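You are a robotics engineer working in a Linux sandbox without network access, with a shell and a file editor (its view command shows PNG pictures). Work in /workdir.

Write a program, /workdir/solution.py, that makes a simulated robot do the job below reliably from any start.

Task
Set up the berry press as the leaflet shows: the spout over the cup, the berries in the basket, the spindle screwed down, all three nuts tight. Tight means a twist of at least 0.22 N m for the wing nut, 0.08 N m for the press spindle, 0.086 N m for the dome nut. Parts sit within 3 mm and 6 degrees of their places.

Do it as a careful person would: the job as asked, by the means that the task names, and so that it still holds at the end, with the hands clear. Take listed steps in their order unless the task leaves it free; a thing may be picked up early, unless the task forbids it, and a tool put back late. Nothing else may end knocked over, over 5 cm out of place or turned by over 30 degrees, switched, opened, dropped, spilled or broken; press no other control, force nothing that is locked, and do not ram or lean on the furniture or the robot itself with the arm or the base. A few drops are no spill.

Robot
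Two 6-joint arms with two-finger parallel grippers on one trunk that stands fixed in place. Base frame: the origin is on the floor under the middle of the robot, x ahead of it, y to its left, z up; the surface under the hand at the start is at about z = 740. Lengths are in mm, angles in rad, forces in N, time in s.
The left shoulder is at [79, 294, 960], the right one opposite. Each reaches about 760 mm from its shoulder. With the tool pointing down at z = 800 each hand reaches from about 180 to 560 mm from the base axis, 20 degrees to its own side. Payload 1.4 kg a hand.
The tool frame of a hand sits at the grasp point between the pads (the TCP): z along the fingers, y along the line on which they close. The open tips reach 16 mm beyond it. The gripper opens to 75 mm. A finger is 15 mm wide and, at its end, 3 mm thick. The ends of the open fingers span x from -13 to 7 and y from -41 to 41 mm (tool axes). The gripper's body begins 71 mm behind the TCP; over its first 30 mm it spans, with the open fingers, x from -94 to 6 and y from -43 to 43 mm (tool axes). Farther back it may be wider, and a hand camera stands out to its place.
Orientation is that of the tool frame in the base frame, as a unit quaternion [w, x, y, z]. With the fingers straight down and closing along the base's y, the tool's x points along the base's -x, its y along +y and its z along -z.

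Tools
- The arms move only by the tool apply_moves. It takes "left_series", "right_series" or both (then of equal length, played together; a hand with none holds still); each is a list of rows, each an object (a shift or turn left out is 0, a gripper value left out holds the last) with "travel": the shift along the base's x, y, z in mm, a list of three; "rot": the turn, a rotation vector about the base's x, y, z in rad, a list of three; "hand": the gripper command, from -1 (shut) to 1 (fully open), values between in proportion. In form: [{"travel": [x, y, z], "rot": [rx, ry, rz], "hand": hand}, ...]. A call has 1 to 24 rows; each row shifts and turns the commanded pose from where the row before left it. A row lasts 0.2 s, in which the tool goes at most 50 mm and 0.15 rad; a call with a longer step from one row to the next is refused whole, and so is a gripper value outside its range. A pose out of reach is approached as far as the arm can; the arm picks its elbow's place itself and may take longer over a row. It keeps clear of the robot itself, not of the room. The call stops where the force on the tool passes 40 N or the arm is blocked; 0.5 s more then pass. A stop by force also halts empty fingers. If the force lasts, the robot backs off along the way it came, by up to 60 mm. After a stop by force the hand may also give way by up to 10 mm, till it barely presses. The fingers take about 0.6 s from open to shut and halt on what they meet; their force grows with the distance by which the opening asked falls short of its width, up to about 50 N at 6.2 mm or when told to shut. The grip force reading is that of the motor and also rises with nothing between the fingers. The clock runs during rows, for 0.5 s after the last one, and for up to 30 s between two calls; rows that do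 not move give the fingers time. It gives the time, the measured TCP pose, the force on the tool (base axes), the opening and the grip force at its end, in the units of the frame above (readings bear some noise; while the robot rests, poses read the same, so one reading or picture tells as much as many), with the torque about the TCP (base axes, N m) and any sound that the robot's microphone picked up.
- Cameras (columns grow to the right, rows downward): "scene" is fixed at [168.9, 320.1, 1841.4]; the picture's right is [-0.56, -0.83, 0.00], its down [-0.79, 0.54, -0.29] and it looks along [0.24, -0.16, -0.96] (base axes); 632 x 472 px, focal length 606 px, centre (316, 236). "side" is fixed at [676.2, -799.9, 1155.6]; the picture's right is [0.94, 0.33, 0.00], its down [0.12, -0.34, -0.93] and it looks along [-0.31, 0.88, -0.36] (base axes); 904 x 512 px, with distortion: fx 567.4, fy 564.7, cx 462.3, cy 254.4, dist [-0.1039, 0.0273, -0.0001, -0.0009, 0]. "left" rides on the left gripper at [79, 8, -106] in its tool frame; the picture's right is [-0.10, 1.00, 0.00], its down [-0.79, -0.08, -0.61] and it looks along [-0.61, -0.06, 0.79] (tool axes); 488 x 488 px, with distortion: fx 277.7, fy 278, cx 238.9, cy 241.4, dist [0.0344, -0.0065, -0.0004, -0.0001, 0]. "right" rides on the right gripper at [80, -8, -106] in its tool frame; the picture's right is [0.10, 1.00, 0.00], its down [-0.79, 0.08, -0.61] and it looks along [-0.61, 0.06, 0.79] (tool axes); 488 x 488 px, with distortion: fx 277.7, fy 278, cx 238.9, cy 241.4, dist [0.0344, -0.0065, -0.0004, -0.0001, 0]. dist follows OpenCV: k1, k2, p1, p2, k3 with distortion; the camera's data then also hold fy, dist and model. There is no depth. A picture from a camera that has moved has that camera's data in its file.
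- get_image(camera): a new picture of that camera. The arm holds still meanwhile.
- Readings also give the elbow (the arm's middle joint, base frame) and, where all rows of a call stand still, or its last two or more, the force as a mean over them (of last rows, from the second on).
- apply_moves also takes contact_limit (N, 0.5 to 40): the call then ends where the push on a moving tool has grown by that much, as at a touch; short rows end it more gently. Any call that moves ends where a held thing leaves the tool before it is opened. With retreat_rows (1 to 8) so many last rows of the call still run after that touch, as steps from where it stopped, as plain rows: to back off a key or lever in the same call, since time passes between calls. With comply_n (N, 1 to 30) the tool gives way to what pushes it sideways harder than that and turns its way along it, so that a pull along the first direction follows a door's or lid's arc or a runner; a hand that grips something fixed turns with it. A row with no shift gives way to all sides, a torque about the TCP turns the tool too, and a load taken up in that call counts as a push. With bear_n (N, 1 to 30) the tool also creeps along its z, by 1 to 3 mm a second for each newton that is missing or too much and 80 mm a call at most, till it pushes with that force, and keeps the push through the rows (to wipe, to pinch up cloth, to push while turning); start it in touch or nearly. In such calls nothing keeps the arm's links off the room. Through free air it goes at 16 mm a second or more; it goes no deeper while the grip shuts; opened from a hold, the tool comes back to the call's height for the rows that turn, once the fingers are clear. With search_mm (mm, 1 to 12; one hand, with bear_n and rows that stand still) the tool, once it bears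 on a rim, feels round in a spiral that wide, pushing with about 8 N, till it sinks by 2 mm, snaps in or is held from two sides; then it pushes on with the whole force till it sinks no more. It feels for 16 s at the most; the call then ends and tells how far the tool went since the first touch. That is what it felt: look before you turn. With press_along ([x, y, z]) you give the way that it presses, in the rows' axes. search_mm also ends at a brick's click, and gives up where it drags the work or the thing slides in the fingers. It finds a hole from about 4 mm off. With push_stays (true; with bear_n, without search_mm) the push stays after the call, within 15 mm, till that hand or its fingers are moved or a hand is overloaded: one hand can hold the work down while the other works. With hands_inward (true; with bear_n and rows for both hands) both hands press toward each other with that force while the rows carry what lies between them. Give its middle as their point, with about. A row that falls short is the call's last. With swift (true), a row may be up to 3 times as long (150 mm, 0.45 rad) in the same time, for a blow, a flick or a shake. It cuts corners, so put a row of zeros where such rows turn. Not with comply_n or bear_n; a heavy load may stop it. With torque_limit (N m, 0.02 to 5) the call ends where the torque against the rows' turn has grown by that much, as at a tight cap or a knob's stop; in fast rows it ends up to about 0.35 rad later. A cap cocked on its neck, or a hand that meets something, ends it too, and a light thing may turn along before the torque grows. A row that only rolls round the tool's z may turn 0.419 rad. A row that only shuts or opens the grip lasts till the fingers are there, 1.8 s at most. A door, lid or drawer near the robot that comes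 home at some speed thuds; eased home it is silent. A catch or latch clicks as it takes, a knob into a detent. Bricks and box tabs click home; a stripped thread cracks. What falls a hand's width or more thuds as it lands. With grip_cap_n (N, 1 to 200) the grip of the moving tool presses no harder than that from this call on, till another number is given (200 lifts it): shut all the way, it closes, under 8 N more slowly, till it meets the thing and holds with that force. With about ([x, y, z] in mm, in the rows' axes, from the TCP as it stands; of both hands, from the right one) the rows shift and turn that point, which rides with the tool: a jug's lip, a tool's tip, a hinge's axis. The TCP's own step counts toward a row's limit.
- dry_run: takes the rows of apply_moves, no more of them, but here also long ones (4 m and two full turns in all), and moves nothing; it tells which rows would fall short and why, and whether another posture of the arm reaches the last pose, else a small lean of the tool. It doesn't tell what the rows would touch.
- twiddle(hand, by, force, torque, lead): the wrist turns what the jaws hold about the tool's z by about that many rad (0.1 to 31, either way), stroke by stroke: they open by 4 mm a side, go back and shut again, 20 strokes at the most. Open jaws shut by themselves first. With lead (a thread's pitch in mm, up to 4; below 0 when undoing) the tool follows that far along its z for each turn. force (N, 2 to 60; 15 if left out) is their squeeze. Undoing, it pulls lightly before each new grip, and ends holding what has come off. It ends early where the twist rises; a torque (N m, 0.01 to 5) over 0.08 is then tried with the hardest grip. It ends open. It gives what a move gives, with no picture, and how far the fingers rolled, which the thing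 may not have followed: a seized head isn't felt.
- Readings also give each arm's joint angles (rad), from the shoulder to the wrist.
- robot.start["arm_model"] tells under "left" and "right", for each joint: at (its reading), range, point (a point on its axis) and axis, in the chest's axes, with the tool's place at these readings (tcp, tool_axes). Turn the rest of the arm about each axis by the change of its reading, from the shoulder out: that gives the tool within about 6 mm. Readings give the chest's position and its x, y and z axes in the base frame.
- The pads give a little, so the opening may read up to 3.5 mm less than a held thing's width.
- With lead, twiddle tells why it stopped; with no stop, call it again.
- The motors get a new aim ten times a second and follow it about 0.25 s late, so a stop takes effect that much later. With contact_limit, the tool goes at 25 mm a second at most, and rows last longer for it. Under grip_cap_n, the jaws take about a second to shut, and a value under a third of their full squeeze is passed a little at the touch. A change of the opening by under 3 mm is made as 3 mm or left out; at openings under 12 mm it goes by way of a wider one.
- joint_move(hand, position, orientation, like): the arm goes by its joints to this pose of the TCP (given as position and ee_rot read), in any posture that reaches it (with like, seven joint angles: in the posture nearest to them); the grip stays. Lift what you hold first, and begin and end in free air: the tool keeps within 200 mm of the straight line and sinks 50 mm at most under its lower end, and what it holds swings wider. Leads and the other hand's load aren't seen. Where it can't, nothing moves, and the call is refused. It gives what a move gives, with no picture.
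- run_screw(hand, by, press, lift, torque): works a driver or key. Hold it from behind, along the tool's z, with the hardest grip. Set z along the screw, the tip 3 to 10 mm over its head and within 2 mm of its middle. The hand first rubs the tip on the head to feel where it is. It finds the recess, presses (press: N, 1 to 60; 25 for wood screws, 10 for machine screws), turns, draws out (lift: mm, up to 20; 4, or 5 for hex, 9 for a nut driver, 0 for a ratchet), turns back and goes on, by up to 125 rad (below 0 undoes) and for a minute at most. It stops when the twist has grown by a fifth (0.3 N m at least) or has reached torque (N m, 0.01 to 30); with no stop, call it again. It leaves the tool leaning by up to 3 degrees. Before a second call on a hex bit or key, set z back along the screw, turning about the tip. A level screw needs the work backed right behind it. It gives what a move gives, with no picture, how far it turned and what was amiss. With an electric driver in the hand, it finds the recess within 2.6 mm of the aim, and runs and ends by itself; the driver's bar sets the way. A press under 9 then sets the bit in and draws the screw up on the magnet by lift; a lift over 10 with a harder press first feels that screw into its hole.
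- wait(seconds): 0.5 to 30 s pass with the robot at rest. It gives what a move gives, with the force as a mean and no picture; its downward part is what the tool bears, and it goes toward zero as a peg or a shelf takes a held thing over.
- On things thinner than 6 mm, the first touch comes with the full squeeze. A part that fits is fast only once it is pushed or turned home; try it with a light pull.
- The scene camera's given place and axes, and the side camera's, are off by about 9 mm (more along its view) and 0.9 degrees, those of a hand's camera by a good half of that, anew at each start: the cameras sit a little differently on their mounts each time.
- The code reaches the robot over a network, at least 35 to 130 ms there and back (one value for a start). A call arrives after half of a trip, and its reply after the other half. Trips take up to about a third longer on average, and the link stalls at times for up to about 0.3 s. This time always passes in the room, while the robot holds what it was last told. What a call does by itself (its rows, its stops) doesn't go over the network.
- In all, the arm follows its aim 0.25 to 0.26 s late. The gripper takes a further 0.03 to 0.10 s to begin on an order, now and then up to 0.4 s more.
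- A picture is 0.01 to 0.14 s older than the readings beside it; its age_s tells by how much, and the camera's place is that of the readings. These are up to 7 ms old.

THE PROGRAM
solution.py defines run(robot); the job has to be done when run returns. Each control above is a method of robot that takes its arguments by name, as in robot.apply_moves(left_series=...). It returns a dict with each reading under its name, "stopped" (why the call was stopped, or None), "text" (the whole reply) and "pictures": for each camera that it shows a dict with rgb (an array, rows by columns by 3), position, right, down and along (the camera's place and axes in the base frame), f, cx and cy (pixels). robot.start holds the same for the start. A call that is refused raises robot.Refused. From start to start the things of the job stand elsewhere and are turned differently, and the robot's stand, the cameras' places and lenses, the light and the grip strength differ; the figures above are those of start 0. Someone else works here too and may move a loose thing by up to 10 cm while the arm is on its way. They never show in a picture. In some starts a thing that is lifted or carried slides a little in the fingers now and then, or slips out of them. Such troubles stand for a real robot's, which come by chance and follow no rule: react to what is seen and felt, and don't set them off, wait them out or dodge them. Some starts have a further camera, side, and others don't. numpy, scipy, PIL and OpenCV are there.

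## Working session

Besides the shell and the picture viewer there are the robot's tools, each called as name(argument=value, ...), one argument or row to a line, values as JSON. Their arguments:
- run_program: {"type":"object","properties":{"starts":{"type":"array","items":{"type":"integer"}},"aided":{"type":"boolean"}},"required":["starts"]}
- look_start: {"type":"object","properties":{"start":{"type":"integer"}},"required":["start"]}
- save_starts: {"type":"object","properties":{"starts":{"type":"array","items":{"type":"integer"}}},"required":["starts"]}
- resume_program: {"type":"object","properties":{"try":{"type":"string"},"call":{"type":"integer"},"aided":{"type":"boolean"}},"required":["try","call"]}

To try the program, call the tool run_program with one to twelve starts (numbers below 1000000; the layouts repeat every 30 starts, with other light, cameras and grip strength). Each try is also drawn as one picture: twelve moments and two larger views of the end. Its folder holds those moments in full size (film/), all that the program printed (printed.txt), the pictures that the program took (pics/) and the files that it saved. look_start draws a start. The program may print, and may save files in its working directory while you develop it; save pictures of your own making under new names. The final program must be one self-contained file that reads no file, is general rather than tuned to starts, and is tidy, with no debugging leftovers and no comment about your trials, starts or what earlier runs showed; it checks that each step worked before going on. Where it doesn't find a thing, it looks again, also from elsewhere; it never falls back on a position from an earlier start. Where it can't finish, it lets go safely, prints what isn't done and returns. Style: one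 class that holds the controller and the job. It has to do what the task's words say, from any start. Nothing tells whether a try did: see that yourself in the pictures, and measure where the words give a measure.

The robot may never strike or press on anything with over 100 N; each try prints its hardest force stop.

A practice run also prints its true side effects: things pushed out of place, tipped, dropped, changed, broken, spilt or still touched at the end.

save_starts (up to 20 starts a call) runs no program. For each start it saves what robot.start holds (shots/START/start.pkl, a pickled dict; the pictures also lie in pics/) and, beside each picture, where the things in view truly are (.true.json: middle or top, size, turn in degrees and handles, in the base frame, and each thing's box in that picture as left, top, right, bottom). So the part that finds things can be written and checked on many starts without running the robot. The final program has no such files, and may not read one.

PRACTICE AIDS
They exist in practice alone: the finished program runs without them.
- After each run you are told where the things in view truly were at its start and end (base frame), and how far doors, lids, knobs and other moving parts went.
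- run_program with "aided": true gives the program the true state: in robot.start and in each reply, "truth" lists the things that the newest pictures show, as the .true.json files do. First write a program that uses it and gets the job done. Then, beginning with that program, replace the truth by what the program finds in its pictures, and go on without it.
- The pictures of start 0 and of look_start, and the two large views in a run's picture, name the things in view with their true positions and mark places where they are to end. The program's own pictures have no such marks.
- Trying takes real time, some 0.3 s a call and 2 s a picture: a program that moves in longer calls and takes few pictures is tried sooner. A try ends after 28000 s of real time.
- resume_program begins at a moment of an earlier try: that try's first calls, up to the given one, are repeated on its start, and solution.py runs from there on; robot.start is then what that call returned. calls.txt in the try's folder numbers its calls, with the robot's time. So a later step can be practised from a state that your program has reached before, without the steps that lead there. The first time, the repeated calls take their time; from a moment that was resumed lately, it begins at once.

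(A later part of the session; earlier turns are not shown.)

```bash
cd /workdir && cat src/p3_vision.py src/p4_arm.py src/p5_control.py
```

```text
# ---------------------------------------------------------------- pictures

class View:
    """A picture with the pose of its camera, and the means to fit known solids to it."""

    def __init__(self, picture, T=None):
        axes = np.stack([picture["right"], picture["down"], picture["along"]], 1)
        self.T = pose(rot_nearest(axes), picture["position"]) if T is None else T
        self.focal = np.array([picture["f"], picture.get("fy", picture["f"])])
        self.centre = np.array([picture["cx"], picture["cy"]])
        self.dist = np.array(picture.get("dist", np.zeros(5)), float)
        self.rgb = np.asarray(picture["rgb"])
        self.smooth = cv2.GaussianBlur(self.rgb.astype(np.float32), (0, 0), 0.6)
        self.blockers = []
        self.strengths = None

    def project(self, points):
        local = (np.asarray(points, float) - self.T[:3, 3]) @ self.T[:3, :3]
        depth = np.maximum(local[..., 2], 1e-3)
        x, y = local[..., 0] / depth, local[..., 1] / depth
        r = np.minimum(x * x + y * y, 3)
        k1, k2, p1, p2, k3 = self.dist
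        g = 1 + r * (k1 + r * (k2 + r * k3))
        u, v = x * g + 2 * p1 * x * y + p2 * (r + 2 * x * x), y * g + p1 * (r + 2 * y * y) + 2 * p2 * x * y
        return np.stack([u, v], -1) * self.focal + self.centre

    def inside(self, pixels, margin=3):
        return ((pixels > margin) & (pixels < np.array(self.rgb.shape[1::-1]) - 1 - margin)).all(-1)

    def samples(self, solids, T, others=()):
        """The visible edge points of solids at T: points, pixels, normals in the picture, weights."""
        eye = self.T[:3, 3]
        local_eye = apply(inv(T), eye)
        rows = np.vstack([solid.edges(local_eye) for solid in solids])
        points = apply(T, rows[:, :3])
        pixels = self.project(points)
        seen = self.inside(pixels) & ((points - eye) @ self.T[:3, 2] > 15)
        for group, place in [(solids, T), *self.blockers, *others]:
            back = inv(place)
            seen[seen] = ~hidden(group, apply(back, points[seen]), apply(back, eye))
        rows, pixels = rows[seen], pixels[seen]
        tangent = self.project(apply(T, rows[:, :3] + 0.2 * rows[:, 3:6])) - pixels
        length = norm(tangent, axis=1) + 1e-9
        normals = np.stack([tangent[:, 1], -tangent[:, 0]], 1) / length[:, None]
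        return points[seen], pixels, normals, rows[:, 6] * np.minimum(5 * length, 1)

    def nearest_edges(self, pixels, normals, spread):
        """For each pixel, how far along its normal the likeliest edge lies, and how clear it is."""
        reach = np.ceil(2.2 * spread)
        steps = np.arange(-reach - 0.5, reach + 0.6, 0.5)
        colour = 0
        for aside in (-1.2, 0, 1.2):
            grid = pixels[:, None] + steps[:, None] * normals[:, None] + aside * (normals[:, None, ::-1] * (-1, 1))
            colour = colour + cv2.remap(self.smooth, grid.astype(np.float32), None, cv2.INTER_LINEAR,
                                        borderMode=cv2.BORDER_REPLICATE) / 3
        slope = (colour[:, 2:] - colour[:, :-2]) / (colour.mean(1, keepdims=True) + 15)
        grey = slope.mean(2, keepdims=True)
        g = np.sqrt(grey[..., 0] ** 2 + 3 * ((slope - grey) ** 2).sum(2))
        left, mid, right, steps = g[:, :-2], g[:, 1:-1], g[:, 2:], steps[2:-2]
        peak = mid * ((mid >= left) & (mid > right))
        best = np.arange(len(g)), (peak / (peak + 0.12) * np.exp(-0.5 * (steps / spread) ** 2)).argmax(1)
        bend = np.minimum(left[best] - 2 * mid[best] + right[best], -1e-6)
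        distance = steps[best[1]] + 0.25 * np.clip((left[best] - right[best]) / bend, -1, 1)
        return distance, peak[best] ** 2 / (peak[best] ** 2 + 0.07 ** 2)

    def fit(self, solids, T, mean, covariance, others=(), spreads=(3, 2, 1.5, 1.2, 1, 1)):
        """Refines the pose T, given the covariance of its offset from mean.

        Returns the pose, the covariance that is left, and the share of the visible edges that was
        found. Edges may all seem a little too far out or in, which is allowed for as a seventh unknown.
        """
        prior = np.zeros((7, 7))
        prior[:6, :6], prior[6, 6] = inv(covariance), 1 / 0.15 ** 2
        for spread in spreads:
            points, pixels, normals, weights = self.samples(solids, T, others)
            if len(points) < 12:
                return T, covariance, 0.0
            distance, clear = self.nearest_edges(pixels, normals, spread)
            G = np.stack([((self.project(points + 0.01 * e) - pixels) * normals).sum(1) * 100 for e in np.eye(3)], 1)
            outward = pixels - pixels.mean(0)
            swell = (outward * normals).sum(1) / norm(outward, axis=1).mean()
            J = np.column_stack([G, np.cross(points - T[:3, 3], G), swell])
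            x, x0 = np.zeros(7), np.append(offset(T, mean), 0)
            for _ in range(5):
                trust = weights * clear / (1 + (2 * (distance - J @ x) / spread) ** 2) ** 1.5 / spread ** 2
                left = inv(J.T * trust @ J + prior)
                x = left @ (J.T * trust @ distance - prior @ x0)
            T = nudged(T, x[:6])
        found = weights * clear * np.exp(-0.5 * ((distance - J @ x) / 0.8) ** 2)
        return T, left[:6, :6], found.sum() / weights.sum()

    def edge_strengths(self):
        """How clear an edge lies at each pixel, for each of twelve directions of its normal."""
        if self.strengths is None:
            image = cv2.GaussianBlur(self.smooth, (0, 0), 0.5)
            level = cv2.GaussianBlur(image, (0, 0), 3) + 15
            slopes = [cv2.Sobel(image, cv2.CV_32F, dx, 1 - dx, scale=1 / 8) / level for dx in (1, 0)]
            greys = [s.mean(2, keepdims=True) for s in slopes]
            gx, gy = (np.concatenate([g, 1.73 * (s - g)], 2) for s, g in zip(slopes, greys))
            xx, yy, xy = (gx * gx).sum(2), (gy * gy).sum(2), (gx * gy).sum(2)
            turns = [(float(np.cos(a)), float(np.sin(a))) for a in np.arange(12) * PI / 12]
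            across = [np.sqrt(np.maximum(c * c * xx + s * s * yy + 2 * c * s * xy, 0)) for c, s in turns]
            clean = [np.maximum(across[k] - 1.5 * across[k - 6], 0) for k in range(12)]
            self.strengths = np.stack([cv2.GaussianBlur(g / (g + 0.04), (0, 0), 1.0) for g in clean])
        return self.strengths

    def search(self, solids, poses, shifts, others=(), most=160):
        """The best of the shifts for each of the poses, as (score, pose), the best first."""
        strengths, found = self.edge_strengths(), []
        for T in poses:
            points, _, normals, weights = self.samples(solids, T, others)
            if len(points) < 12:
                continue
            some = np.linspace(0, len(points) - 1, min(most, len(points))).astype(int)
            bins = np.rint(np.arctan2(normals[some, 1], normals[some, 0]) * 12 / PI).astype(int) % 12
            pixels = np.rint(self.project(points[some] + shifts[:, None])).astype(int)
            u, v = (np.clip(pixels[..., i], 0, strengths.shape[2 - i] - 1) for i in (0, 1))
            scores = strengths[bins, v, u] @ weights[some] / (weights[some].sum() + 5)
            found.append((scores.max(), shifted(T, shifts[scores.argmax()])))
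        return sorted(found, key=lambda item: -item[0])


def disc_of_shifts(radius, step, heights=(0,)):
    ticks = np.arange(-(radius // step), radius // step + 1) * step
    return np.array([(x, y, z) for x in ticks for y in ticks for z in heights if np.hypot(x, y) <= radius], float)



# ---------------------------------------------------------------- an arm

JOINT_LOW = np.array([-2.58, -1.53, 0.33, -1.535, 0.04, -2.059])
JOINT_HIGH = np.array([3.01, 2.05, 2.9, 1.535, 3.1, 2.059])
WRIST_TO_TCP = np.array([-44.0, 0.0, -166.3])
UPPER_ARM, FOREARM = 264.0, np.array([245.0, 0.0, 60.0])
STIFFNESS = np.array([80.0, 80.0, 80.0, 10.0, 10.0, 10.0]) * 1000
FRICTION = np.array([4.5, 12, 7, 6.5, 7, 6]) / 1000
PLAY = np.array([0.1, 0.1, 0.15, 0.2, 0.2, 0.2]) * DEG
ERROR_MEAN = np.array([0, 0, 0, 0, 0, 0, 0.6, 0, 0, 0]) * DEG
ERROR_SPREAD = np.array([1.5, 1.0, 1.0, 1.8, 2.5, 3.0, 0.4, 0.4, 0.4, 0.3]) * DEG
BODY = np.array([(-44, 0, -125, 37), (-44, 0, -166, 38), (50, 0, -118, 10), (20, 0, -122, 10),
                 *[(x, y, z, 12) for x, z in ((89, -106), (73, -120)) for y in (-11, 11)],
                 *[(x, y, -86, 15) for x in (-80, -56, -32, -8) for y in (-29, 0, 29)]], float)
FINGER_BALLS = np.array([(x, r - 0.3, z, r)
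                         for z, r in ((13, 2.4), (7, 2.7), (0, 3.2), (-8, 4), (-17, 5), (-28, 7.5), (-42, 10.5), (-60, 13))
                         for x in np.linspace(7 - r, 1.4 * r - 3.5 - 0.95 * (14.5 - z), 2 if z > 10 else 4)])


def hand_balls(gap):
    """Balls (x, y, z, r) in the tool frame that cover the gripper, its camera and its fingers."""
    finger = FINGER_BALLS + (0, gap / 2, 0, 0)
    return np.vstack([BODY, finger, finger * (1, -1, 1, 1)])


def moved_balls(T, balls):
    return np.column_stack([apply(T, balls[:, :3]), balls[:, 3]])


class Arm:
    """What is known of one arm: its kinematics, the errors of its readings, its camera and its load.

    A "reading" is a set of joint angles as the motors count them; a pose is where the tool truly is.
    """

    def __init__(self, name, slot):
        self.name, self.slot = name, slot
        s = self.side = 1 if name == "left" else -1
        self.base = np.array([60.0, 300.0 * s, 960.0])
        axes = [(-0.0975 * s, 0.9952, 0), (-0.7869, -0.0771 * s, -0.6123), (-0.6094, -0.0597 * s, 0.7906)]
        self.mount = pose(rot_nearest(np.transpose(axes)), (79.6, 7.9 * s, -106.5))
        self.errors = ERROR_MEAN.copy()
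        self.q = self.command = None
        self.gap = 75.0
        self.load = self.load_pose = None

    def chain(self, q):
        """The tool's pose by the readings, and balls that cover the arm."""
        R = rot_z(-self.side * q[0])
        shoulder = self.base + 20 * R[:, 0]
        elbow = shoulder + R @ rot_y(q[1])[:, 2] * UPPER_ARM
        wrist = elbow + R @ rot_y(q[1] + q[2] - PI / 2) @ FOREARM
        R = R @ rot_y(q[1] + q[2] + q[3] - PI)
        knuckle = wrist - 74 * R[:, 2]
        centres = [*np.linspace(shoulder, elbow, 6)[2:], *np.linspace(elbow, wrist, 6)[1:], knuckle + 45 * R[:, 0]]
        R = R @ rot_x(self.side * (q[4] - PI / 2)) @ rot_z(self.side * q[5])
        return pose(R @ DOWN, knuckle + R @ WRIST_TO_TCP), np.column_stack([centres, np.full(10, 42.0)])

    def forward(self, q):
        return self.chain(q)[0]

    def inverse(self, T):
        """The readings for one or many tool poses. Out of reach, the elbow's lies beyond its limit."""
        R = T[..., :3, :3] * (-1, 1, -1)
        x, y, z = np.moveaxis(T[..., :3, 3] - R @ WRIST_TO_TCP - self.base, -1, 0)
        heading = np.arctan2(y, x)
        c, s = np.cos(heading)[..., None], np.sin(heading)[..., None]
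        ahead, aside = c * R[..., 0, :] + s * R[..., 1, :], c * R[..., 1, :] - s * R[..., 0, :]
        pitch = np.arctan2(ahead[..., 2], R[..., 2, 2])
        swing, roll = np.arcsin(np.clip(-aside[..., 2], -1, 1)), np.arctan2(aside[..., 0], aside[..., 1])
        r, z, length = np.hypot(x, y) - 20 + 74 * np.sin(pitch), z + 74 * np.cos(pitch), norm(FOREARM)
        bend = np.arccos(np.clip((r * r + z * z - UPPER_ARM ** 2 - length ** 2) / (2 * UPPER_ARM * length), -1, 1))
        q2 = np.arctan2(r, z) - np.arctan2(length * np.sin(bend), UPPER_ARM + length * np.cos(bend))
        q3 = bend + np.arctan2(FOREARM[2], FOREARM[0])
        side = self.side
        return np.stack([-side * heading, q2, q3, pitch - q2 - q3 + PI, PI / 2 + side * swing, side * roll], -1)

    @staticmethod
    def levers(q):
        """How much gravity bends each of the four middle joints."""
        elbow, hand = np.sin(q[..., 1] + q[..., 2] - 0.24), np.sin(q[..., 1] + q[..., 2] + q[..., 3])
        return np.stack([0.65 * np.sin(q[..., 1]) + 0.45 * elbow + 0.15 * hand, elbow + 0.35 * hand, hand,
                         np.cos(q[..., 4])], -1)

    def error(self, q):
        """True minus read joint angles: fixed offsets, and sag."""
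        error = np.zeros_like(q) + self.errors[:6]
        error[..., 1:5] += self.errors[6:] * self.levers(q)
        return error

    def tool(self, q=None):
        q = self.q if q is None else q
        return self.forward(q + self.error(q))

    def solve(self, T):
        """The readings at which the tool truly has the pose T."""
        q = self.inverse(T)
        return q - self.error(q - self.error(q))

    def slack(self, T):
        """How far the joint nearest to its limit is from it, with the tool at T."""
        q = self.solve(T)
        slack = np.minimum(q - JOINT_LOW, JOINT_HIGH - q).min(-1)
        return np.where(self.inverse(T)[..., 2] < 0.3, -1, slack)

    def bearing(self, p):
        return np.arctan2(p[1] - self.base[1], p[0] - self.base[0])

    def distance(self, p):
        return np.hypot(p[0] - self.base[0], p[1] - self.base[1])

    def jacobian(self, q, point=None):
        """Shift and turn, for each joint, of the tool or of a point that rides with it."""
        T = self.forward(q)
        J = np.stack([offset(self.forward(q + 1e-5 * e), T) * 1e5 for e in np.eye(6)], 1)
        if point is not None:
            J[:3] += np.cross(J[3:].T, point - T[:3, 3]).T
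        return J

    def push(self, q, force):
        """How far the commands have to lead the joints for the tool to push with this force."""
        return self.jacobian(q)[:3].T @ force / STIFFNESS if np.any(force) else 0


# ---------------------------------------------------------------- the job

RELAY_COST = 9
ORDER = ["cup", "pan", "disc", "basket", "berries", "plate", "yoke", "wing 1", "wing 2", "spindle", "handle", "dome"]


class Trouble(Exception):
    """A step did not go as it should."""


class BerryPress:
    def __init__(self, robot):
        self.robot = robot
        self.left, self.right = self.arms = Arm("left", slice(0, 10)), Arm("right", slice(10, 20))
        names = ["frame", "holder", "leaflet", *ORDER]
        self.parts = {name: Part(name, slice(20 + 3 * i, 23 + 3 * i)) for i, name in enumerate(names)}
        self.frame = self.parts["frame"]
        self.covariance = np.diag(np.concatenate([ERROR_SPREAD, ERROR_SPREAD, np.ones(3 * len(names))]) ** 2)
        self.reply = None
        self.read(robot.start)
        for arm in self.arms:
            arm.command = arm.forward(arm.q)

    # ------------------------------------------------------------ controls

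    def read(self, reply):
        self.reply = reply
        for arm in self.arms:
            w, *v = unit(np.array(reply[arm.name + "_ee_rot"], float))
            R = rot_exp(2 * np.arctan2(norm(v), w) * unit(np.array(v)))
            arm.q = arm.inverse(pose(R, reply[arm.name + "_position"]))
            arm.gap = reply[arm.name + "_finger_gap"]
        return reply

    def force(self, arm):
        return np.array(self.reply[arm.name + "_contact_force"], float)

    def send(self, arm, commands, gaps=None, **options):
        """Commands a series of readings, a row for each. Returns why it stopped, if it did."""
        rows, last = [], arm.command
        for i, q in enumerate(commands):
            T = arm.forward(np.clip(q, JOINT_LOW - (0, 0, 0.03, 0, 0, 0), JOINT_HIGH))
            step = offset(T, last)
            n = int(max(norm(step[:3]) / 49, norm(step[3:]) / (0.44 if options.get("swift") else 0.148))) + 1
            row = {"travel": (step[:3] / n).tolist(), "rot": (step[3:] / n).tolist()}
            if gaps is not None and gaps[i] is not None:
                row["hand"] = float(np.clip(gaps[i] / 37.5 - 1, -1, 1))
            rows += [row] * n
            last = T
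        for i in range(0, len(rows), 24):
            if self.read(self.robot.apply_moves(**{arm.name + "_series": rows[i:i + 24]}, **options))["stopped"]:
                arm.command = arm.forward(arm.q)
                return self.reply["stopped"]
        arm.command = last
        return None

    def commands(self, arm, path, force=0, start=None):
        """The commands that lead the joints through these readings against friction and the load's weight."""
        force = force + UP * (arm.load.grip.weight if arm.load else 0)
        commands, ways = [], np.zeros(6)
        for a, b in zip([arm.q if start is None else start, *path], path):
            ways = np.where(np.abs(b - a) > 0.0012 / len(path), np.sign(b - a), ways)
            commands.append(b + ways * FRICTION + arm.push(b, force))
        return commands

    def follow(self, arm, path, gap=None, force=0, **options):
        """Leads the joints through a series of readings; a stop on the way is trouble."""
        stopped = self.send(arm, self.commands(arm, path, force), [gap] * len(path), **options)
        if stopped:
            raise Trouble("the %s arm was stopped: %s" % (arm.name, stopped))

    @staticmethod
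    def straight(arm, start, end, pace):
        """Readings along a straight line, about pace mm apart and closer toward the end."""
        step = offset(end, start)
        n = int(max(norm(step[:3]) / pace, norm(step[3:]) / 0.12)) + 1
        shares = [*np.arange(1, n) / n, 1 - 0.45 / n, 1 - 0.15 / n, 1] if norm(step[:3]) > 5 * n else np.arange(1, n + 1) / n
        return [arm.solve(nudged(start, step * share)) for share in shares]

    def slide(self, arm, T, pace=15.0, **options):
        self.follow(arm, self.straight(arm, arm.tool(), T, pace), **options)

    def fingers(self, arm, gap, squeeze=200):
        self.send(arm, [arm.inverse(arm.command)], [gap], grip_cap_n=squeeze)

    # ------------------------------------------------------------ where things are

    def pose_of(self, part):
        for arm in self.arms:
            if arm.load is part:
                return arm.tool() @ arm.load_pose
        if part.seat is not None:
            return self.pose_of(self.frame) @ part.seat
        return None if part.spot is None else flat(*part.spot) @ part.rest

    def standing(self, but=()):
        """The parts with known places that are in no hand."""
        return [part for part in self.parts.values()
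                if (part.spot is not None or part.seat is not None) and part not in but]

    def unsettle(self, part, spread, turn):
        """Forgets what is known of a part's spot, but for this much."""
        self.covariance[part.slot] = self.covariance[:, part.slot] = 0
        self.covariance[part.slot, part.slot] = np.diag([spread, spread, turn]) ** 2

    def look(self, arm):
        view = View(self.robot.get_image(camera=arm.name)["pictures"][arm.name], arm.tool() @ arm.mount)
        view.blockers = [(finger_solids(arm.gap, 1.2) + [RAIL], arm.tool())]
        return view

    def screens(self, view, part, T):
        """The other parts that may hide this one."""
        eye = view.T[:3, 3]
        found = []
        for other in self.standing([part]) + [arm.load for arm in self.arms if arm.load not in (None, part)]:
            place = self.pose_of(other)
            ray, to = T[:3, 3] - eye, place[:3, 3] - eye
            if norm(to - ray * np.clip(to @ ray / (ray @ ray), 0, 1)) < part.size + other.size:
                found.append((other.solids, place))
        return found

    def fit_mount(self, arm, pictures):
        """Finds where the camera sits on the hand from the fingers in (picture, opening) pairs."""
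        nominal = arm.mount
        prior = np.diag(1 / np.array([4, 4, 4, 0.005, 0.005, 0.005]) ** 2)
        views = [(View(picture), finger_solids(gap)) for picture, gap in pictures]
        for spread in (12, 9, 6, 4, 3, 2, 1.5, 1, 1):
            rows = []
            for view, solids in views:
                view.T = arm.mount
                points, pixels, normals, weights = view.samples(solids, pose())
                distance, clear = view.nearest_edges(pixels, normals, spread)
                G = np.stack([((pixels - view.project(points + 0.01 * e)) * normals).sum(1) * 100 for e in np.eye(3)], 1)
                rows.append(np.column_stack([G, np.cross(points - arm.mount[:3, 3], G), distance, weights * clear]))
            rows = np.vstack(rows)
            J, distance, x = rows[:, :6], rows[:, 6], np.zeros(6)
            for _ in range(4):
                trust = rows[:, 7] / (1 + (2 * (distance - J @ x) / spread) ** 2) ** 1.5 * 1.3 / spread ** 2
                x = np.linalg.solve(J.T * trust @ J + prior, J.T * trust @ distance - prior @ offset(arm.mount, nominal))
            arm.mount = nudged(arm.mount, x)
        return (rows[:, 7] * (np.abs(distance - J @ x) < 0.7)).sum() / rows[:, 7].sum()

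    def expect(self, arm, part):
        """How a part's seeming pose depends on what is unknown, and the covariance of that pose."""
        p = self.pose_of(part)[:3, 3]
        J = arm.jacobian(arm.q, p)
        H = np.zeros((6, len(self.covariance)))
        H[:, arm.slot] = -np.hstack([J, J[:, 1:5] * arm.levers(arm.q)])
        H[:, part.slot] = np.transpose([np.eye(6)[0], np.eye(6)[1], [part.spot[1] - p[1], p[0] - part.spot[0], 0, 0, 0, 1]])
        return H, H @ self.covariance @ H.T + J * PLAY ** 2 @ J.T + np.diag([0.3] * 3 + [0.003] * 3) ** 2

    def sight(self, arm, view, part, enough=0.35):
        """Fits a part on the table to a hand's picture, and learns from it about the part and the arm.

        Returns where the part is for this hand, or None where it isn't seen as expected.
        """
        mean = self.pose_of(part)
        H, S = self.expect(arm, part)
        others = self.screens(view, part, mean)
        radius = np.clip(2.5 * np.sqrt(max(S[0, 0], S[1, 1])), 4, 45)
        turn = 0 if part.grip and part.grip.turns > 4 and part.kind != "spindle" else min(2.5 * np.sqrt(S[5, 5]), PI)
        step = min(3 / part.size, 0.2) * (1 + turn)
        poses = [flat(*part.spot + (0, 0, k * step)) @ part.rest for k in np.arange(-(turn // step), turn // step + 1)]
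        heights = np.array([-1.5, 0, 1.5]) * np.sqrt(S[2, 2]) if S[2, 2] > 9 else [0]
        found = view.search(part.solids, poses, disc_of_shifts(radius, max(1.0, radius / 22), heights), others)
        if not found:
            return None
        spreads = (6, 4, 3, 2, 1.5, 1, 1) if S[3, 3] + S[4, 4] > 0.02 ** 2 and part.size > 60 else (3, 2, 1.5, 1.2, 1, 1)
        T, left, share = view.fit(part.solids, found[0][1], mean, S, others, spreads)
        x = offset(T, mean)
        self.note(view, part, T, others, share, x, x @ inv(S) @ x)
        if share < enough or x @ inv(S) @ x > 30:
            return None
        gain = self.covariance @ H.T @ inv(S)
        self.covariance -= gain @ (S - left) @ gain.T
        change, before = gain @ x, arm.tool()
        for each in self.arms:
            each.errors += change[each.slot]
        for each in self.parts.values():
            if each.spot is not None:
                each.spot += change[each.slot]
        shift = arm.tool() @ inv(before)
        view.T = shift @ view.T
        view.blockers = [(solids, shift @ place) for solids, place in view.blockers]
        return shift @ T

    def refit(self, view, part, mean, spread, lean, turn, axes=np.eye(3)):
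        """Fits a part that is near the pose mean. Returns its pose, and the share of its edges found."""
        others = self.screens(view, part, mean)
        covariance = np.diag([0, 0, 0, lean, lean, turn]) ** 2.0
        covariance[:3, :3] = axes * np.square(spread) @ axes.T
        shifts = disc_of_shifts(2.5, 0.25) * spread @ axes.T
        step = 2 / part.size
        poses = [mean @ pose(rot_z(k * step)) for k in np.arange(-(2 * turn // step), 2 * turn // step + 1)]
        found = view.search(part.solids, poses, shifts, others)
        if not found:
            return mean, 0.0
        T, _, share = view.fit(part.solids, found[0][1], mean, covariance, others)
        self.note(view, part, T, others, share, offset(T, mean), 0)
        return T, share

    def note(self, *_):
        pass
```

```bash
cd /workdir && cat src/p6_plan.py src/p7_handle.py dev/hooks.py dev/t_a.py dev/build.py
```

```text
    # ------------------------------------------------------------ keeping clear

    def clearance(self, balls, but=(), extra=()):
        """How far each ball (x, y, z, r) is from the table and from the things on it."""
        points, radii = balls[:, :3], balls[:, 3]
        gaps = np.minimum(points[:, 2] - TABLE - radii, 60)
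        for part, T in [(part, self.pose_of(part)) for part in self.standing(but)] + list(extra):
            near = norm(points - T[:3, 3], axis=1) - radii < part.size + 40
            if near.any():
                local = apply(inv(T), points[near])
                gaps[near] = np.min([gaps[near], *[solid.distance(local) - radii[near] for solid in part.solids]], 0)
        return gaps

    def room(self, arm, path, gap, but=(), load=True):
        """For each reading of a path, how far the arm, its hand and its load are from anything."""
        hand = hand_balls(gap)
        if arm.load and load:
            cloud = apply(arm.load_pose, arm.load.cloud)
            hand = np.vstack([hand, np.column_stack([cloud, np.ones(len(cloud))])])
        balls = []
        for q in path:
            T, links = arm.chain(q + arm.error(q))
            balls.append(np.vstack([moved_balls(T, hand), links]))
        return self.clearance(np.vstack(balls), but).reshape(len(path), -1).min(1)

    @staticmethod
    def raised(arm, T, z):
        """Readings with the tool at height z above T, leant out or drawn back as far as it takes."""
        T = shifted(T, (z - T[2, 3]) * UP)
        outward, aside, _ = rot_z(arm.bearing(T[:3, 3])).T
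        choices = sorted(((lean, back) for lean in range(0, 50, 4) for back in range(0, 200, 15)),
                         key=lambda c: 3 * c[0] + c[1])
        poses = np.array([shifted(turned(T, T[:3, 3], -aside * lean * DEG), -back * outward) for lean, back in choices])
        slack = arm.slack(poses)
        return arm.solve(poses[np.argmax(np.minimum(slack, 0.03))])

    def route(self, arm, goal, gap):
        """Corner readings of a clear way to the pose goal: up, across and down again."""
        start, end = arm.tool(), arm.solve(goal)
        hang = 16 if arm.load is None else max(16, *(start[2, 3] - apply(start @ arm.load_pose, arm.load.cloud)[:, 2]))
        low, top = TABLE + 85 + hang, max(start[2, 3], goal[2, 3])
        near = norm(offset(goal, start)[:3]) < 70
        best = -1e3, None
        for z in [None] * bool(near) + [*np.arange(max(low, top), max(top + 90, TABLE + 250 + hang), 20)]:
            legs = [[] if z is None else [self.raised(arm, T, h) for h in np.arange(z, T[2, 3] + 8, -30)]
                    for T in (start, goal)]
            corners = np.array([arm.q, *legs[0][::-1], *legs[1], end])
            path, way = self.resample(arm, corners, 10, 0.1)
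            room = self.room(arm, path, gap)
            wanted = np.minimum(18, np.minimum(0.7 * room[0] + 0.2 * way, 0.7 * room[-1] + 0.2 * (way[-1] - way)) - 1)
            if (room >= wanted).all():
                return corners
            best = max(best, ((room - wanted).min(), corners), key=lambda item: item[0])
        if best[0] < -10:
            raise Trouble("no clear way for the %s arm" % arm.name)
        return best[1]

    @staticmethod
    def resample(arm, corners, mm, rad, ease=False):
        """Readings along the corners, at most so far apart, and the way in mm to each."""
        points = np.array([arm.forward(q)[:3, 3] for q in corners])
        turns = np.abs(np.diff(corners, axis=0)) * (2.2, 2.2, 2, 1.3, 1.3, 1)
        marks = np.append(0, np.cumsum(np.maximum(norm(np.diff(points, axis=0), axis=1) / mm, turns.max(1) / rad) + 1e-6))
        n = int(marks[-1]) + 1
        ticks = np.arange(n + 1.0)
        if ease:
            ticks = np.unique(np.clip([0.35, *np.arange(1, n - 0.9), n - 0.9, n - 0.4, n - 0.12, n], 0.35, n))
        ticks *= marks[-1] / n
        return np.stack([np.interp(ticks, marks, joint) for joint in corners.T], 1), ticks * mm

    def travel(self, arm, goal, gap=None):
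        """Takes the tool to the pose goal on a clear way, and sets the opening once it is under way."""
        corners = self.route(arm, goal, max(gap or 0, arm.gap))
        path = list(self.resample(arm, corners, 42, 0.3, ease=True)[0])
        gaps = [None if i < min(2, len(path) - 1) else gap for i in range(len(path))]
        stopped = self.send(arm, self.commands(arm, path), gaps, swift=True)
        if stopped:
            raise Trouble("the %s arm was stopped: %s" % (arm.name, stopped))

    def home(self, arm):
        return pose(aim(0, 8 * DEG), (285, 340 * arm.side, 985))

    def make_way(self, arm):
        """Parks the other arm."""
        other = self.right if arm is self.left else self.left
        if norm(offset(other.tool(), self.home(other))[:3]) > 30:
            self.travel(other, self.home(other))

    # ------------------------------------------------------------ choosing holds

    def hold_costs(self, arm, part, poses, rise):
        """The cost of each hold (grasp, turn) on a part at these poses; infinite where it is out of reach."""
        tools = np.asarray(poses)[..., None, None, :, :] @ part.grasps
        slack = np.minimum(arm.slack(tools), arm.slack(shifted(tools, rise * UP)))
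        lowest = (tools[..., 2, :3] @ BODY[:, :3].T + tools[..., 2, 3:] - BODY[:, 3]).min(-1)
        back = tools[..., 2, :3] @ (-34, 0, -18) + tools[..., 2, 3]
        able = (slack > 0.05) & (np.abs(tools[..., 2, 1]) < 0.15) & (lowest > TABLE + 5) & (back > TABLE + 1)
        lean = np.arctan2(-tools[..., 2, 0], -tools[..., 2, 2])
        cost = ((lean - 8 * DEG) / (30 * DEG)) ** 2 + 0.15 / np.maximum(slack, 0.05) + 0.1 * arm.solve(tools)[..., 5] ** 2
        return np.where(able, cost, np.inf)

    def clear_hold(self, arm, part, T, costs, grasp, rise, spare):
        """The cheapest turn of a grasp that touches nothing else, as (cost, tool pose), or None."""
        best = None
        for turn in np.argsort(costs[grasp]):
            if not np.isfinite(costs[grasp, turn]) or best and costs[grasp, turn] > best[0]:
                break
            tool = T @ part.grasps[grasp, turn]
            balls = np.vstack([moved_balls(tool, hand_balls(part.grip.width + spare)), arm.chain(arm.inverse(tool))[1]])
            balls = np.vstack([balls + (0, 0, z, 0) for z in np.linspace(0, rise, int(rise / 25) + 2)])
            high = balls[:, 2] - balls[:, 3] > tool[2, 3] - 4
            gaps = self.clearance(balls, [part])
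            if gaps.min() > -0.5 and gaps[high].min() > 3:
                option = costs[grasp, turn] + 12 / min(gaps[high].min(), 24), tool
                best = option if best is None or option[0] < best[0] else best
        return best

    def clear_holds(self, arm, part, poses, rise, spare):
        """For each grasp its least cost at any of the poses, and the (part's pose, tool's pose) of that."""
        costs = self.hold_costs(arm, part, poses, rise)
        least, holds = np.full(len(part.grasps), np.inf), {}
        for grasp in range(len(least)):
            for i in np.argsort(costs[:, grasp].min(1)):
                if costs[i, grasp].min() < least[grasp]:
                    option = self.clear_hold(arm, part, poses[i], costs[i], grasp, rise, spare)
                    if option and option[0] < least[grasp]:
                        least[grasp], holds[grasp] = option[0], (poses[i], option[1])
        return least, holds

    def free_spots(self, part, keep_out=()):
        """Poses at which a part may be put down on the table, and a cost for each."""
        turns = part.grip.turns if part.rest[2, 2] > 0.9 else 1
        yaws = np.arange(0, 2 * PI / turns - 1e-6, 30 * DEG)
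        grid = np.array([(x, y) for x in range(200, 640, 30) for y in range(-480, 481, 30)], float)
        taken = [other.footprint(self.pose_of(other)) for other in self.standing([part])] + list(keep_out)
        poses, costs = [], []
        for yaw in yaws:
            corners = part.footprint(pose(rot_z(yaw)) @ part.rest)
            ring = np.vstack([corners[::len(corners) // 12 + 1], np.linspace(corners[0], corners[len(corners) // 2], 7)])
            points = grid[:, None] + ring
            free = np.min([outside(outline, points).min(1) for outline in taken], 0)
            for i in np.flatnonzero((free > 18) & (outside(self.area, points).max(1) < -5)):
                poses.append(flat(*grid[i], yaw) @ part.rest)
                costs.append(60 / min(free[i], 70) + norm(grid[i] - part.spot[:2]) / 400)
        some = np.argsort(costs)[::len(costs) * len(part.grasps[0]) * len(part.grasps) // 150000 + 1]
        return np.array(poses)[some], np.array(costs)[some]

    def plan_carry(self, part, ends, keep_out=()):
        """The first leg of the cheapest way to an end: arm, grasp, part's pose, tool's pose, whether it's the last.

        ends gives for each arm the cost and the hold of each grasp at the end of the way.
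        """
        lift, spare = part.lift(), part.grip.spare
        takes = {arm: self.clear_holds(arm, part, [self.pose_of(part)], lift, spare) for arm in self.arms}
        legs = [(takes[arm][0][grasp] + ends[arm][0][grasp], arm, grasp, None)
                for arm in self.arms for grasp in takes[arm][1] if grasp in ends[arm][1]]
        if not legs or min(leg[0] for leg in legs) > RELAY_COST:
            spots, spot_costs = self.free_spots(part, keep_out)
            costs = {arm: self.hold_costs(arm, part, spots, lift) for arm in self.arms}
            holds = np.array([costs[arm].min(2) for arm in self.arms])
            onward = np.array([ends[arm][0] for arm in self.arms])[:, None]
            for _ in range(3):
                rest = (holds + onward).min((0, 2)) + spot_costs + RELAY_COST
                onward = np.minimum(onward, (holds + rest[:, None]).min(1, keepdims=True))
            totals = np.array([takes[arm][0] for arm in self.arms])[:, None] + holds + rest[:, None]
            for i, spot, grasp in zip(*np.unravel_index(np.argsort(totals, None)[:150], totals.shape)):
                if np.isfinite(totals[i, spot, grasp]):
                    legs.append((totals[i, spot, grasp], self.arms[i], grasp, spot))
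        for _, arm, grasp, spot in sorted(legs, key=lambda leg: leg[0]):
            take = inv(self.pose_of(part)) @ takes[arm][1][grasp][1]
            if spot is None:
                return arm, take, *ends[arm][1][grasp], True
            option = self.clear_hold(arm, part, spots[spot], costs[arm][spot], grasp, lift, spare)
            if option:
                return arm, take, spots[spot], option[1], False
        raise Trouble("no hand can carry the " + part.name)

    # ------------------------------------------------------------ taking and putting down

    def take(self, arm, part, grasp):
        """Takes a part from the table; grasp is the tool's pose in the part's frame."""
        grip, lift = part.grip, part.lift() * UP
        self.make_way(arm)
        for _ in range(3):
            self.travel(arm, shifted(self.pose_of(part) @ grasp, lift), min(grip.width + grip.spare, 75))
            self.unsettle(part, 10, 0.15)
            T = self.sight(arm, self.look(arm), part)
            if T is None:
                raise Trouble("the %s is not where it was" % part.name)
            miss = offset(shifted(T @ grasp, lift), arm.tool())
            if norm(miss[:2]) < 12 and norm(miss[3:]) < 0.2:
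                break
        path = self.straight(arm, arm.tool(), shifted(T @ grasp, 0.6 * lift), 15)
        self.follow(arm, path + self.straight(arm, shifted(T @ grasp, 0.6 * lift), T @ grasp, 9))
        print("   at grasp", show(offset(arm.tool(), T @ grasp)))
        self.fingers(arm, 0, grip.force)
        print("   gap", arm.gap, show(offset(arm.tool(), T @ grasp)), self.force(arm))
        if not grip.width - 5 < arm.gap < grip.width + 4 or arm.gap < 0.8:
            self.fingers(arm, min(grip.width + grip.spare, 75))
            self.slide(arm, shifted(arm.tool(), lift))
            raise Trouble("the fingers missed the " + part.name)
        held = inv(arm.tool()) @ T
        arm.load, arm.load_pose, part.spot = part, shifted(held, (0, -(held @ grasp)[1, 3], 0)), None
        self.slide(arm, shifted(arm.tool(), 0.5 * lift))

    def feel_load(self, arm, view):
        """Finds from a picture how the load sits between the fingers."""
        part, tool = arm.load, arm.tool()
        across = unit(tool[:3, 1] * (1, 1, 0))
        axes = np.transpose([np.cross(across, UP), across, UP])
        turn = 0.02 if part.grip.turns < 24 else 0.001
        T, share = self.refit(view, part, tool @ arm.load_pose, (2, 0.7, 1.2), 0.02, turn, axes)
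        arm.load_pose = inv(tool) @ T
        return share

    def let_go(self, arm, spare, rise):
        """Opens the fingers and lifts the hand off. Returns the pose at which the part was left."""
        part, T = arm.load, self.pose_of(arm.load)
        arm.load = None
        self.send(arm, [arm.q], [min(part.grip.width + spare, 75)], grip_cap_n=200)
        self.slide(arm, shifted(arm.tool(), rise * UP))
        return T

    def put_down(self, arm, T, tool):
        """Sets the load on the table at the pose T, with the tool at about this pose."""
        part = arm.load
        T = tool @ inv(part.grasps[0, 0]) if False else T
        self.travel(arm, shifted(tool, 18 * UP))
        self.feel_load(arm, self.look(arm))
        now = self.pose_of(part)
        spot = np.array([*T[:2, 3], yaw_of(now @ inv(part.rest))])
        spot[:2] = (T @ inv(part.rest))[:2, 3]
        goal = flat(*spot) @ part.rest @ inv(arm.load_pose)
        self.slide(arm, shifted(goal, -4 * UP), 6)
        print("   put", show(offset(arm.tool(), goal)), self.force(arm))
        left = self.let_go(arm, part.grip.spare, part.lift()) @ inv(part.rest)
        part.spot = np.array([*left[:2, 3], yaw_of(left)])
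        self.unsettle(part, 5, 0.1)

    # ------------------------------------------------------------ fitting

    def seat_for(self, part):
        """Where in the frame a part is to end, and how far above that it first meets what takes it."""
        on = {"disc": ("pan", 4.2, 6.8), "basket": ("disc", 0, 9.2), "berries": ("disc", 9.2, 58),
              "plate": ("basket", 50.5, 16.5), "spindle": ("yoke", -14, 34.2), "handle": ("spindle", 56.1, 17.9),
              "dome": ("handle", 10, 7.9)}
        if part.name in on:
            below, height, entry = on[part.name]
            return pose(p=self.parts[below].seat[:3, 3] + height * UP), entry
        p, entry = {"cup": ((0, RING_Y, 12), 3.5), "pan": ((0, 0, PLATTER), 6.3),
                    "yoke": ((0, 0, SHOULDER), POST_TOP - SHOULDER),
                    "wing 1": ((-POST_X, 0, SHOULDER + 15.5), 12.4), "wing 2": ((POST_X, 0, SHOULDER + 15.5), 12.4)}[part.name]
        return pose(p=p), entry

    def fetch(self, part):
        """Takes a part, by way of the table where need be, and returns the arm and the part's goal in the frame."""
        seat, entry = self.seat_for(part)
        low = entry - {"berries": 24, "wing": 3, "spindle": 3, "dome": 3}.get(part.kind, entry)
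        free = part.kind in ("wing", "handle")
        for _ in range(5):
            frame = self.pose_of(self.frame)
            yaws = np.arange(0, 2 * PI / part.grip.turns - 1e-6, 15 * DEG) if free else [0]
            poses = [frame @ seat @ pose(rot_z(yaw), low * UP) for yaw in yaws]
            ends = {arm: self.clear_holds(arm, part, poses, entry - low + 15, 9) for arm in self.arms}
            arm, grasp, T, tool, last = self.plan_carry(part, ends)
            print("PLAN", part.name, arm.name, "last" if last else T[:3, 3], "lean %.0f" % (np.arctan2(-tool[2, 0], -tool[2, 2]) / DEG), arm.solve(tool), self.robot.t)
            self.take(arm, part, grasp)
            if last:
                return arm, shifted(inv(frame) @ tool @ inv(grasp), -low * UP), entry
            self.put_down(arm, T, tool)
        raise Trouble("the %s could not be brought to the frame" % part.name)

    def line_up(self, arm, goal, height):
        """Hovers with the load this high over its goal in the frame. Returns the tool's pose for the goal."""
        tool = self.pose_of(self.frame) @ goal @ inv(arm.load_pose)
        self.travel(arm, shifted(tool, (height + 6) * UP))
        for _ in range(3):
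            view = self.look(arm)
            frame = self.sight(arm, view, self.frame, 0.25)
            self.feel_load(arm, view)
            tool = (self.pose_of(self.frame) if frame is None else frame) @ goal @ inv(arm.load_pose)
            miss = offset(shifted(tool, height * UP), arm.tool())
            print("   line up", show(miss))
            if norm(miss[:2]) < 2.5 and norm(miss[3:]) < 0.025 and abs(miss[2]) < 9:
                break
            self.slide(arm, shifted(tool, height * UP), 3)
        return tool

import sys, pickle, time, os
np.set_printoptions(precision=2, suppress=True, linewidth=200)
sys.stdout = open('out.txt', 'w', buffering=1)
NAMES = {'berry press frame': 'frame', 'enamel juice cup': 'cup', 'spouted juice pan': 'pan', 'grooved drain disc': 'disc',
         'perforated press basket': 'basket', 'muslin berry parcel': 'berries', 'pressing plate': 'plate', 'press yoke': 'yoke',
         'cross handle': 'handle', 'wing nut': 'wing', 'press spindle': 'spindle', 'dome nut': 'dome', 'spindle holder': 'holder', 'leaflet': 'leaflet'}
def truth_spots(things):
    out = {}
    for t in things:
        k = NAMES.get(t['name'], t['name']); c = np.array(t['centre']); R = rot_z(t['yaw'] * DEG)
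        if k == 'wing': k = 'wing 2' if 'wing 1' in out else 'wing 1'
        p = c + R @ [0, {'frame': 34, 'pan': 16}.get(k, 0), 0]
        out[k] = np.array([p[0], p[1], t['yaw'] * DEG])
    return out
class Counting:
    def __init__(s, robot): s.r = robot; s.n = 0; s.start = robot.start; s.Refused = robot.Refused; s.log = []; s.truth = robot.start.get('truth'); s.t = 0
    def __getattr__(s, k):
        f = getattr(s.r, k)
        def g(**kw):
            r = f(**kw); s.n += 1
            if 'truth' in r and r['truth']: s.truth = r['truth']
            s.t = r.get('time_s', s.t)
            if r.get('stopped'): print('   !! call', s.n, k, 'stopped:', r['stopped'])
            snd = [l for l in r.get('text', '').split('\n') if 'sound' in l or 'heard' in l]
            if snd: print('   !! call', s.n, snd)
            return r
        return g
def overlay(view, items, name, sc=2):
    im = cv2.resize(view.rgb[:, :, ::-1], None, fx=sc, fy=sc, interpolation=cv2.INTER_CUBIC)
    for px, col in zip(items, [(0, 255, 0), (255, 255, 0), (255, 0, 255), (0, 255, 255)] * 5):
        for u, v in px:
            cv2.circle(im, (int(((u + .5) * sc - .5) * 16), int(((v + .5) * sc - .5) * 16)), 9, col, -1, cv2.LINE_AA, 4)
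    os.makedirs('ov', exist_ok=True); cv2.imwrite('ov/%s.jpg' % name, im, [1, 88])
def show(x): return np.r_[x[:3], np.array(x[3:]) / DEG].round(2)
def _note(j, view, part, T, others, share, x, chi):
    if not hasattr(view, 'tag'): view.tag = '%04d' % j.robot.n; view.items = []
    view.items.append(view.samples(part.solids, T, others)[1]); overlay(view, view.items, view.tag)
    print('   see', view.tag, part.name, 'share %.2f chi %.1f' % (share, chi), show(x))
    os.makedirs('fits', exist_ok=True)
    with open('fits/%s.pkl' % view.tag, 'ab') as f:
        pickle.dump(dict(part=part.name, T=T, cam=view.T, share=share, tools=[(a.name, a.tool(), a.gap, a.load and a.load.name) for a in j.arms],
                         others={p.name: j.pose_of(p) for p in j.parts.values()}, seated=[p.name for p in j.parts.values() if p.seat is not None]), f)
BerryPress.note = _note
def save_state(j, name, **extra):
    d = {k: v for k, v in vars(j).items() if k not in ('robot', 'reply', 'parts', 'arms', 'left', 'right', 'frame')}
    parts = {k: {a: v for a, v in vars(p).items() if a not in ('solids', 'grip', 'cloud', 'grasps', 'size', 'points')} for k, p in j.parts.items()}
    class P(pickle.Pickler):
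        def persistent_id(s, o): return o.name if isinstance(o, (Arm, Part)) else None
    os.makedirs('ck', exist_ok=True)
    with open('ck/%s.pkl' % name, 'wb') as f: P(f).dump((d, [dict(vars(a)) for a in j.arms], parts, extra, j.robot.n))
    print('CHECKPOINT', name, 'call', j.robot.n, 't', j.robot.t)
def load_state(j, run, name):
    import glob
    class U(pickle.Unpickler):
        def persistent_load(s, k): return j.left if k == 'left' else j.right if k == 'right' else j.parts[k]
    d, arms, parts, extra, n = U(open(glob.glob('/workdir/runs/%s*/ck/%s.pkl' % (run, name))[0], 'rb')).load()
    vars(j).update(d); j.robot.n = n
    for a, v in zip(j.arms, arms): vars(a).update(v)
    for k, v in parts.items(): vars(j.parts[k]).update(v)
    return extra
def true_of(j, *names, cam='scene'):
    j.robot.get_image(camera=cam)
    for t in j.robot.truth:
        if NAMES.get(t['name']) in names: print('   TRUE', {k: v for k, v in t.items() if k not in ('box', 'size')})
def aided_start(j):
    things = list(j.robot.start['truth'])
    for k, s in truth_spots(things).items():
        p = j.parts[k]; p.spot = s + np.r_[np.random.normal(0, 4, 2), 0]; j.unsettle(p, 8, 0.04 if k == 'frame' else 0.1)
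    j.area = np.vstack([p.footprint(j.pose_of(p)) for p in j.standing()])
    for arm in j.arms:
        pics = [(j.robot.start['pictures'][arm.name], 75)]; m = arm.mount
        j.fingers(arm, 30); pics.append((j.robot.get_image(camera=arm.name)['pictures'][arm.name], 30)); j.fingers(arm, 75)
        print('mount', j.fit_mount(arm, pics), show(offset(arm.mount, m)))
def run(robot):
    robot = Counting(robot); j = BerryPress(robot); aided_start(j); F = j.frame
    for arm in j.arms:
        j.make_way(arm); p = j.pose_of(F)[:3, 3]; b = arm.bearing(p)
        for r, t, h in ((60, 15, 0), (90, 15, 45), (90, 15, -45)):
            d = min(arm.distance(p) - r, 390)
            T = pose(aim(b + h * DEG, t * DEG), arm.base + d * rot_z(b)[:, 0] + 15 * UP)
            if arm.slack(T) < 0.02: print('no reach'); continue
            j.travel(arm, T); j.sight(arm, j.look(arm), F); print(arm.errors / DEG, F.spot)
    save_state(j, 'cal')
    for name in ORDER[:7]:
        part = j.parts[name]
        arm, goal, entry = j.fetch(part)
        tool = j.line_up(arm, goal, entry + 9)
        save_state(j, name, goal=goal, entry=entry, tool=tool, arm=arm)
        low = entry - 24 if name == 'berries' else 0
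        first = max(low - 3, entry - 7)
        j.slide(arm, shifted(tool, first * UP), 4.5); print('   first', show(offset(arm.tool(), tool)), 'entry', entry, j.force(arm))
        if offset(arm.tool(), tool)[2] > entry - 2:
            r = j.read(robot.apply_moves(**{arm.name + '_series': [{}] * 2}, bear_n=3, search_mm=4, press_along=[0, 0, -1])); arm.command = arm.forward(arm.q)
            print('   SEARCH', r['text'][:600].replace('\n', ' | '), robot.t); print('   ', show(offset(arm.tool(), tool)))
        if offset(arm.tool(), tool)[2] > low + 1:
            j.slide(arm, shifted(tool, (low - 4) * UP), 6); print('   second', show(offset(arm.tool(), tool)), j.force(arm))
        j.let_go(arm, 9, 45); part.seat = goal
        view = j.look(arm); frame = j.sight(arm, view, F, 0.25); frame = j.pose_of(F) if frame is None else frame
        T, share = j.refit(view, part, frame @ goal, (1.5, 1.5, 1), 0.015, 0.02 if part.grip.turns < 24 else 0.001)
        part.seat = inv(frame) @ T; print('   SEAT', show(offset(part.seat, goal))); true_of(j, name, 'frame', cam=arm.name)
        save_state(j, name + '_done')
import glob,sys
src=''.join(open(f).read() for f in sorted(glob.glob('/workdir/src/p*.py')))
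open('/workdir/dev/core.py','w').write(src)
if len(sys.argv)>1 and sys.argv[1]=='final':
    open('/workdir/solution.py','w').write(src)
elif len(sys.argv)>1:
    open('/workdir/solution.py','w').write(src+'\n'+open('/workdir/dev/hooks.py').read()+'\n'+open(sys.argv[1]).read())
```

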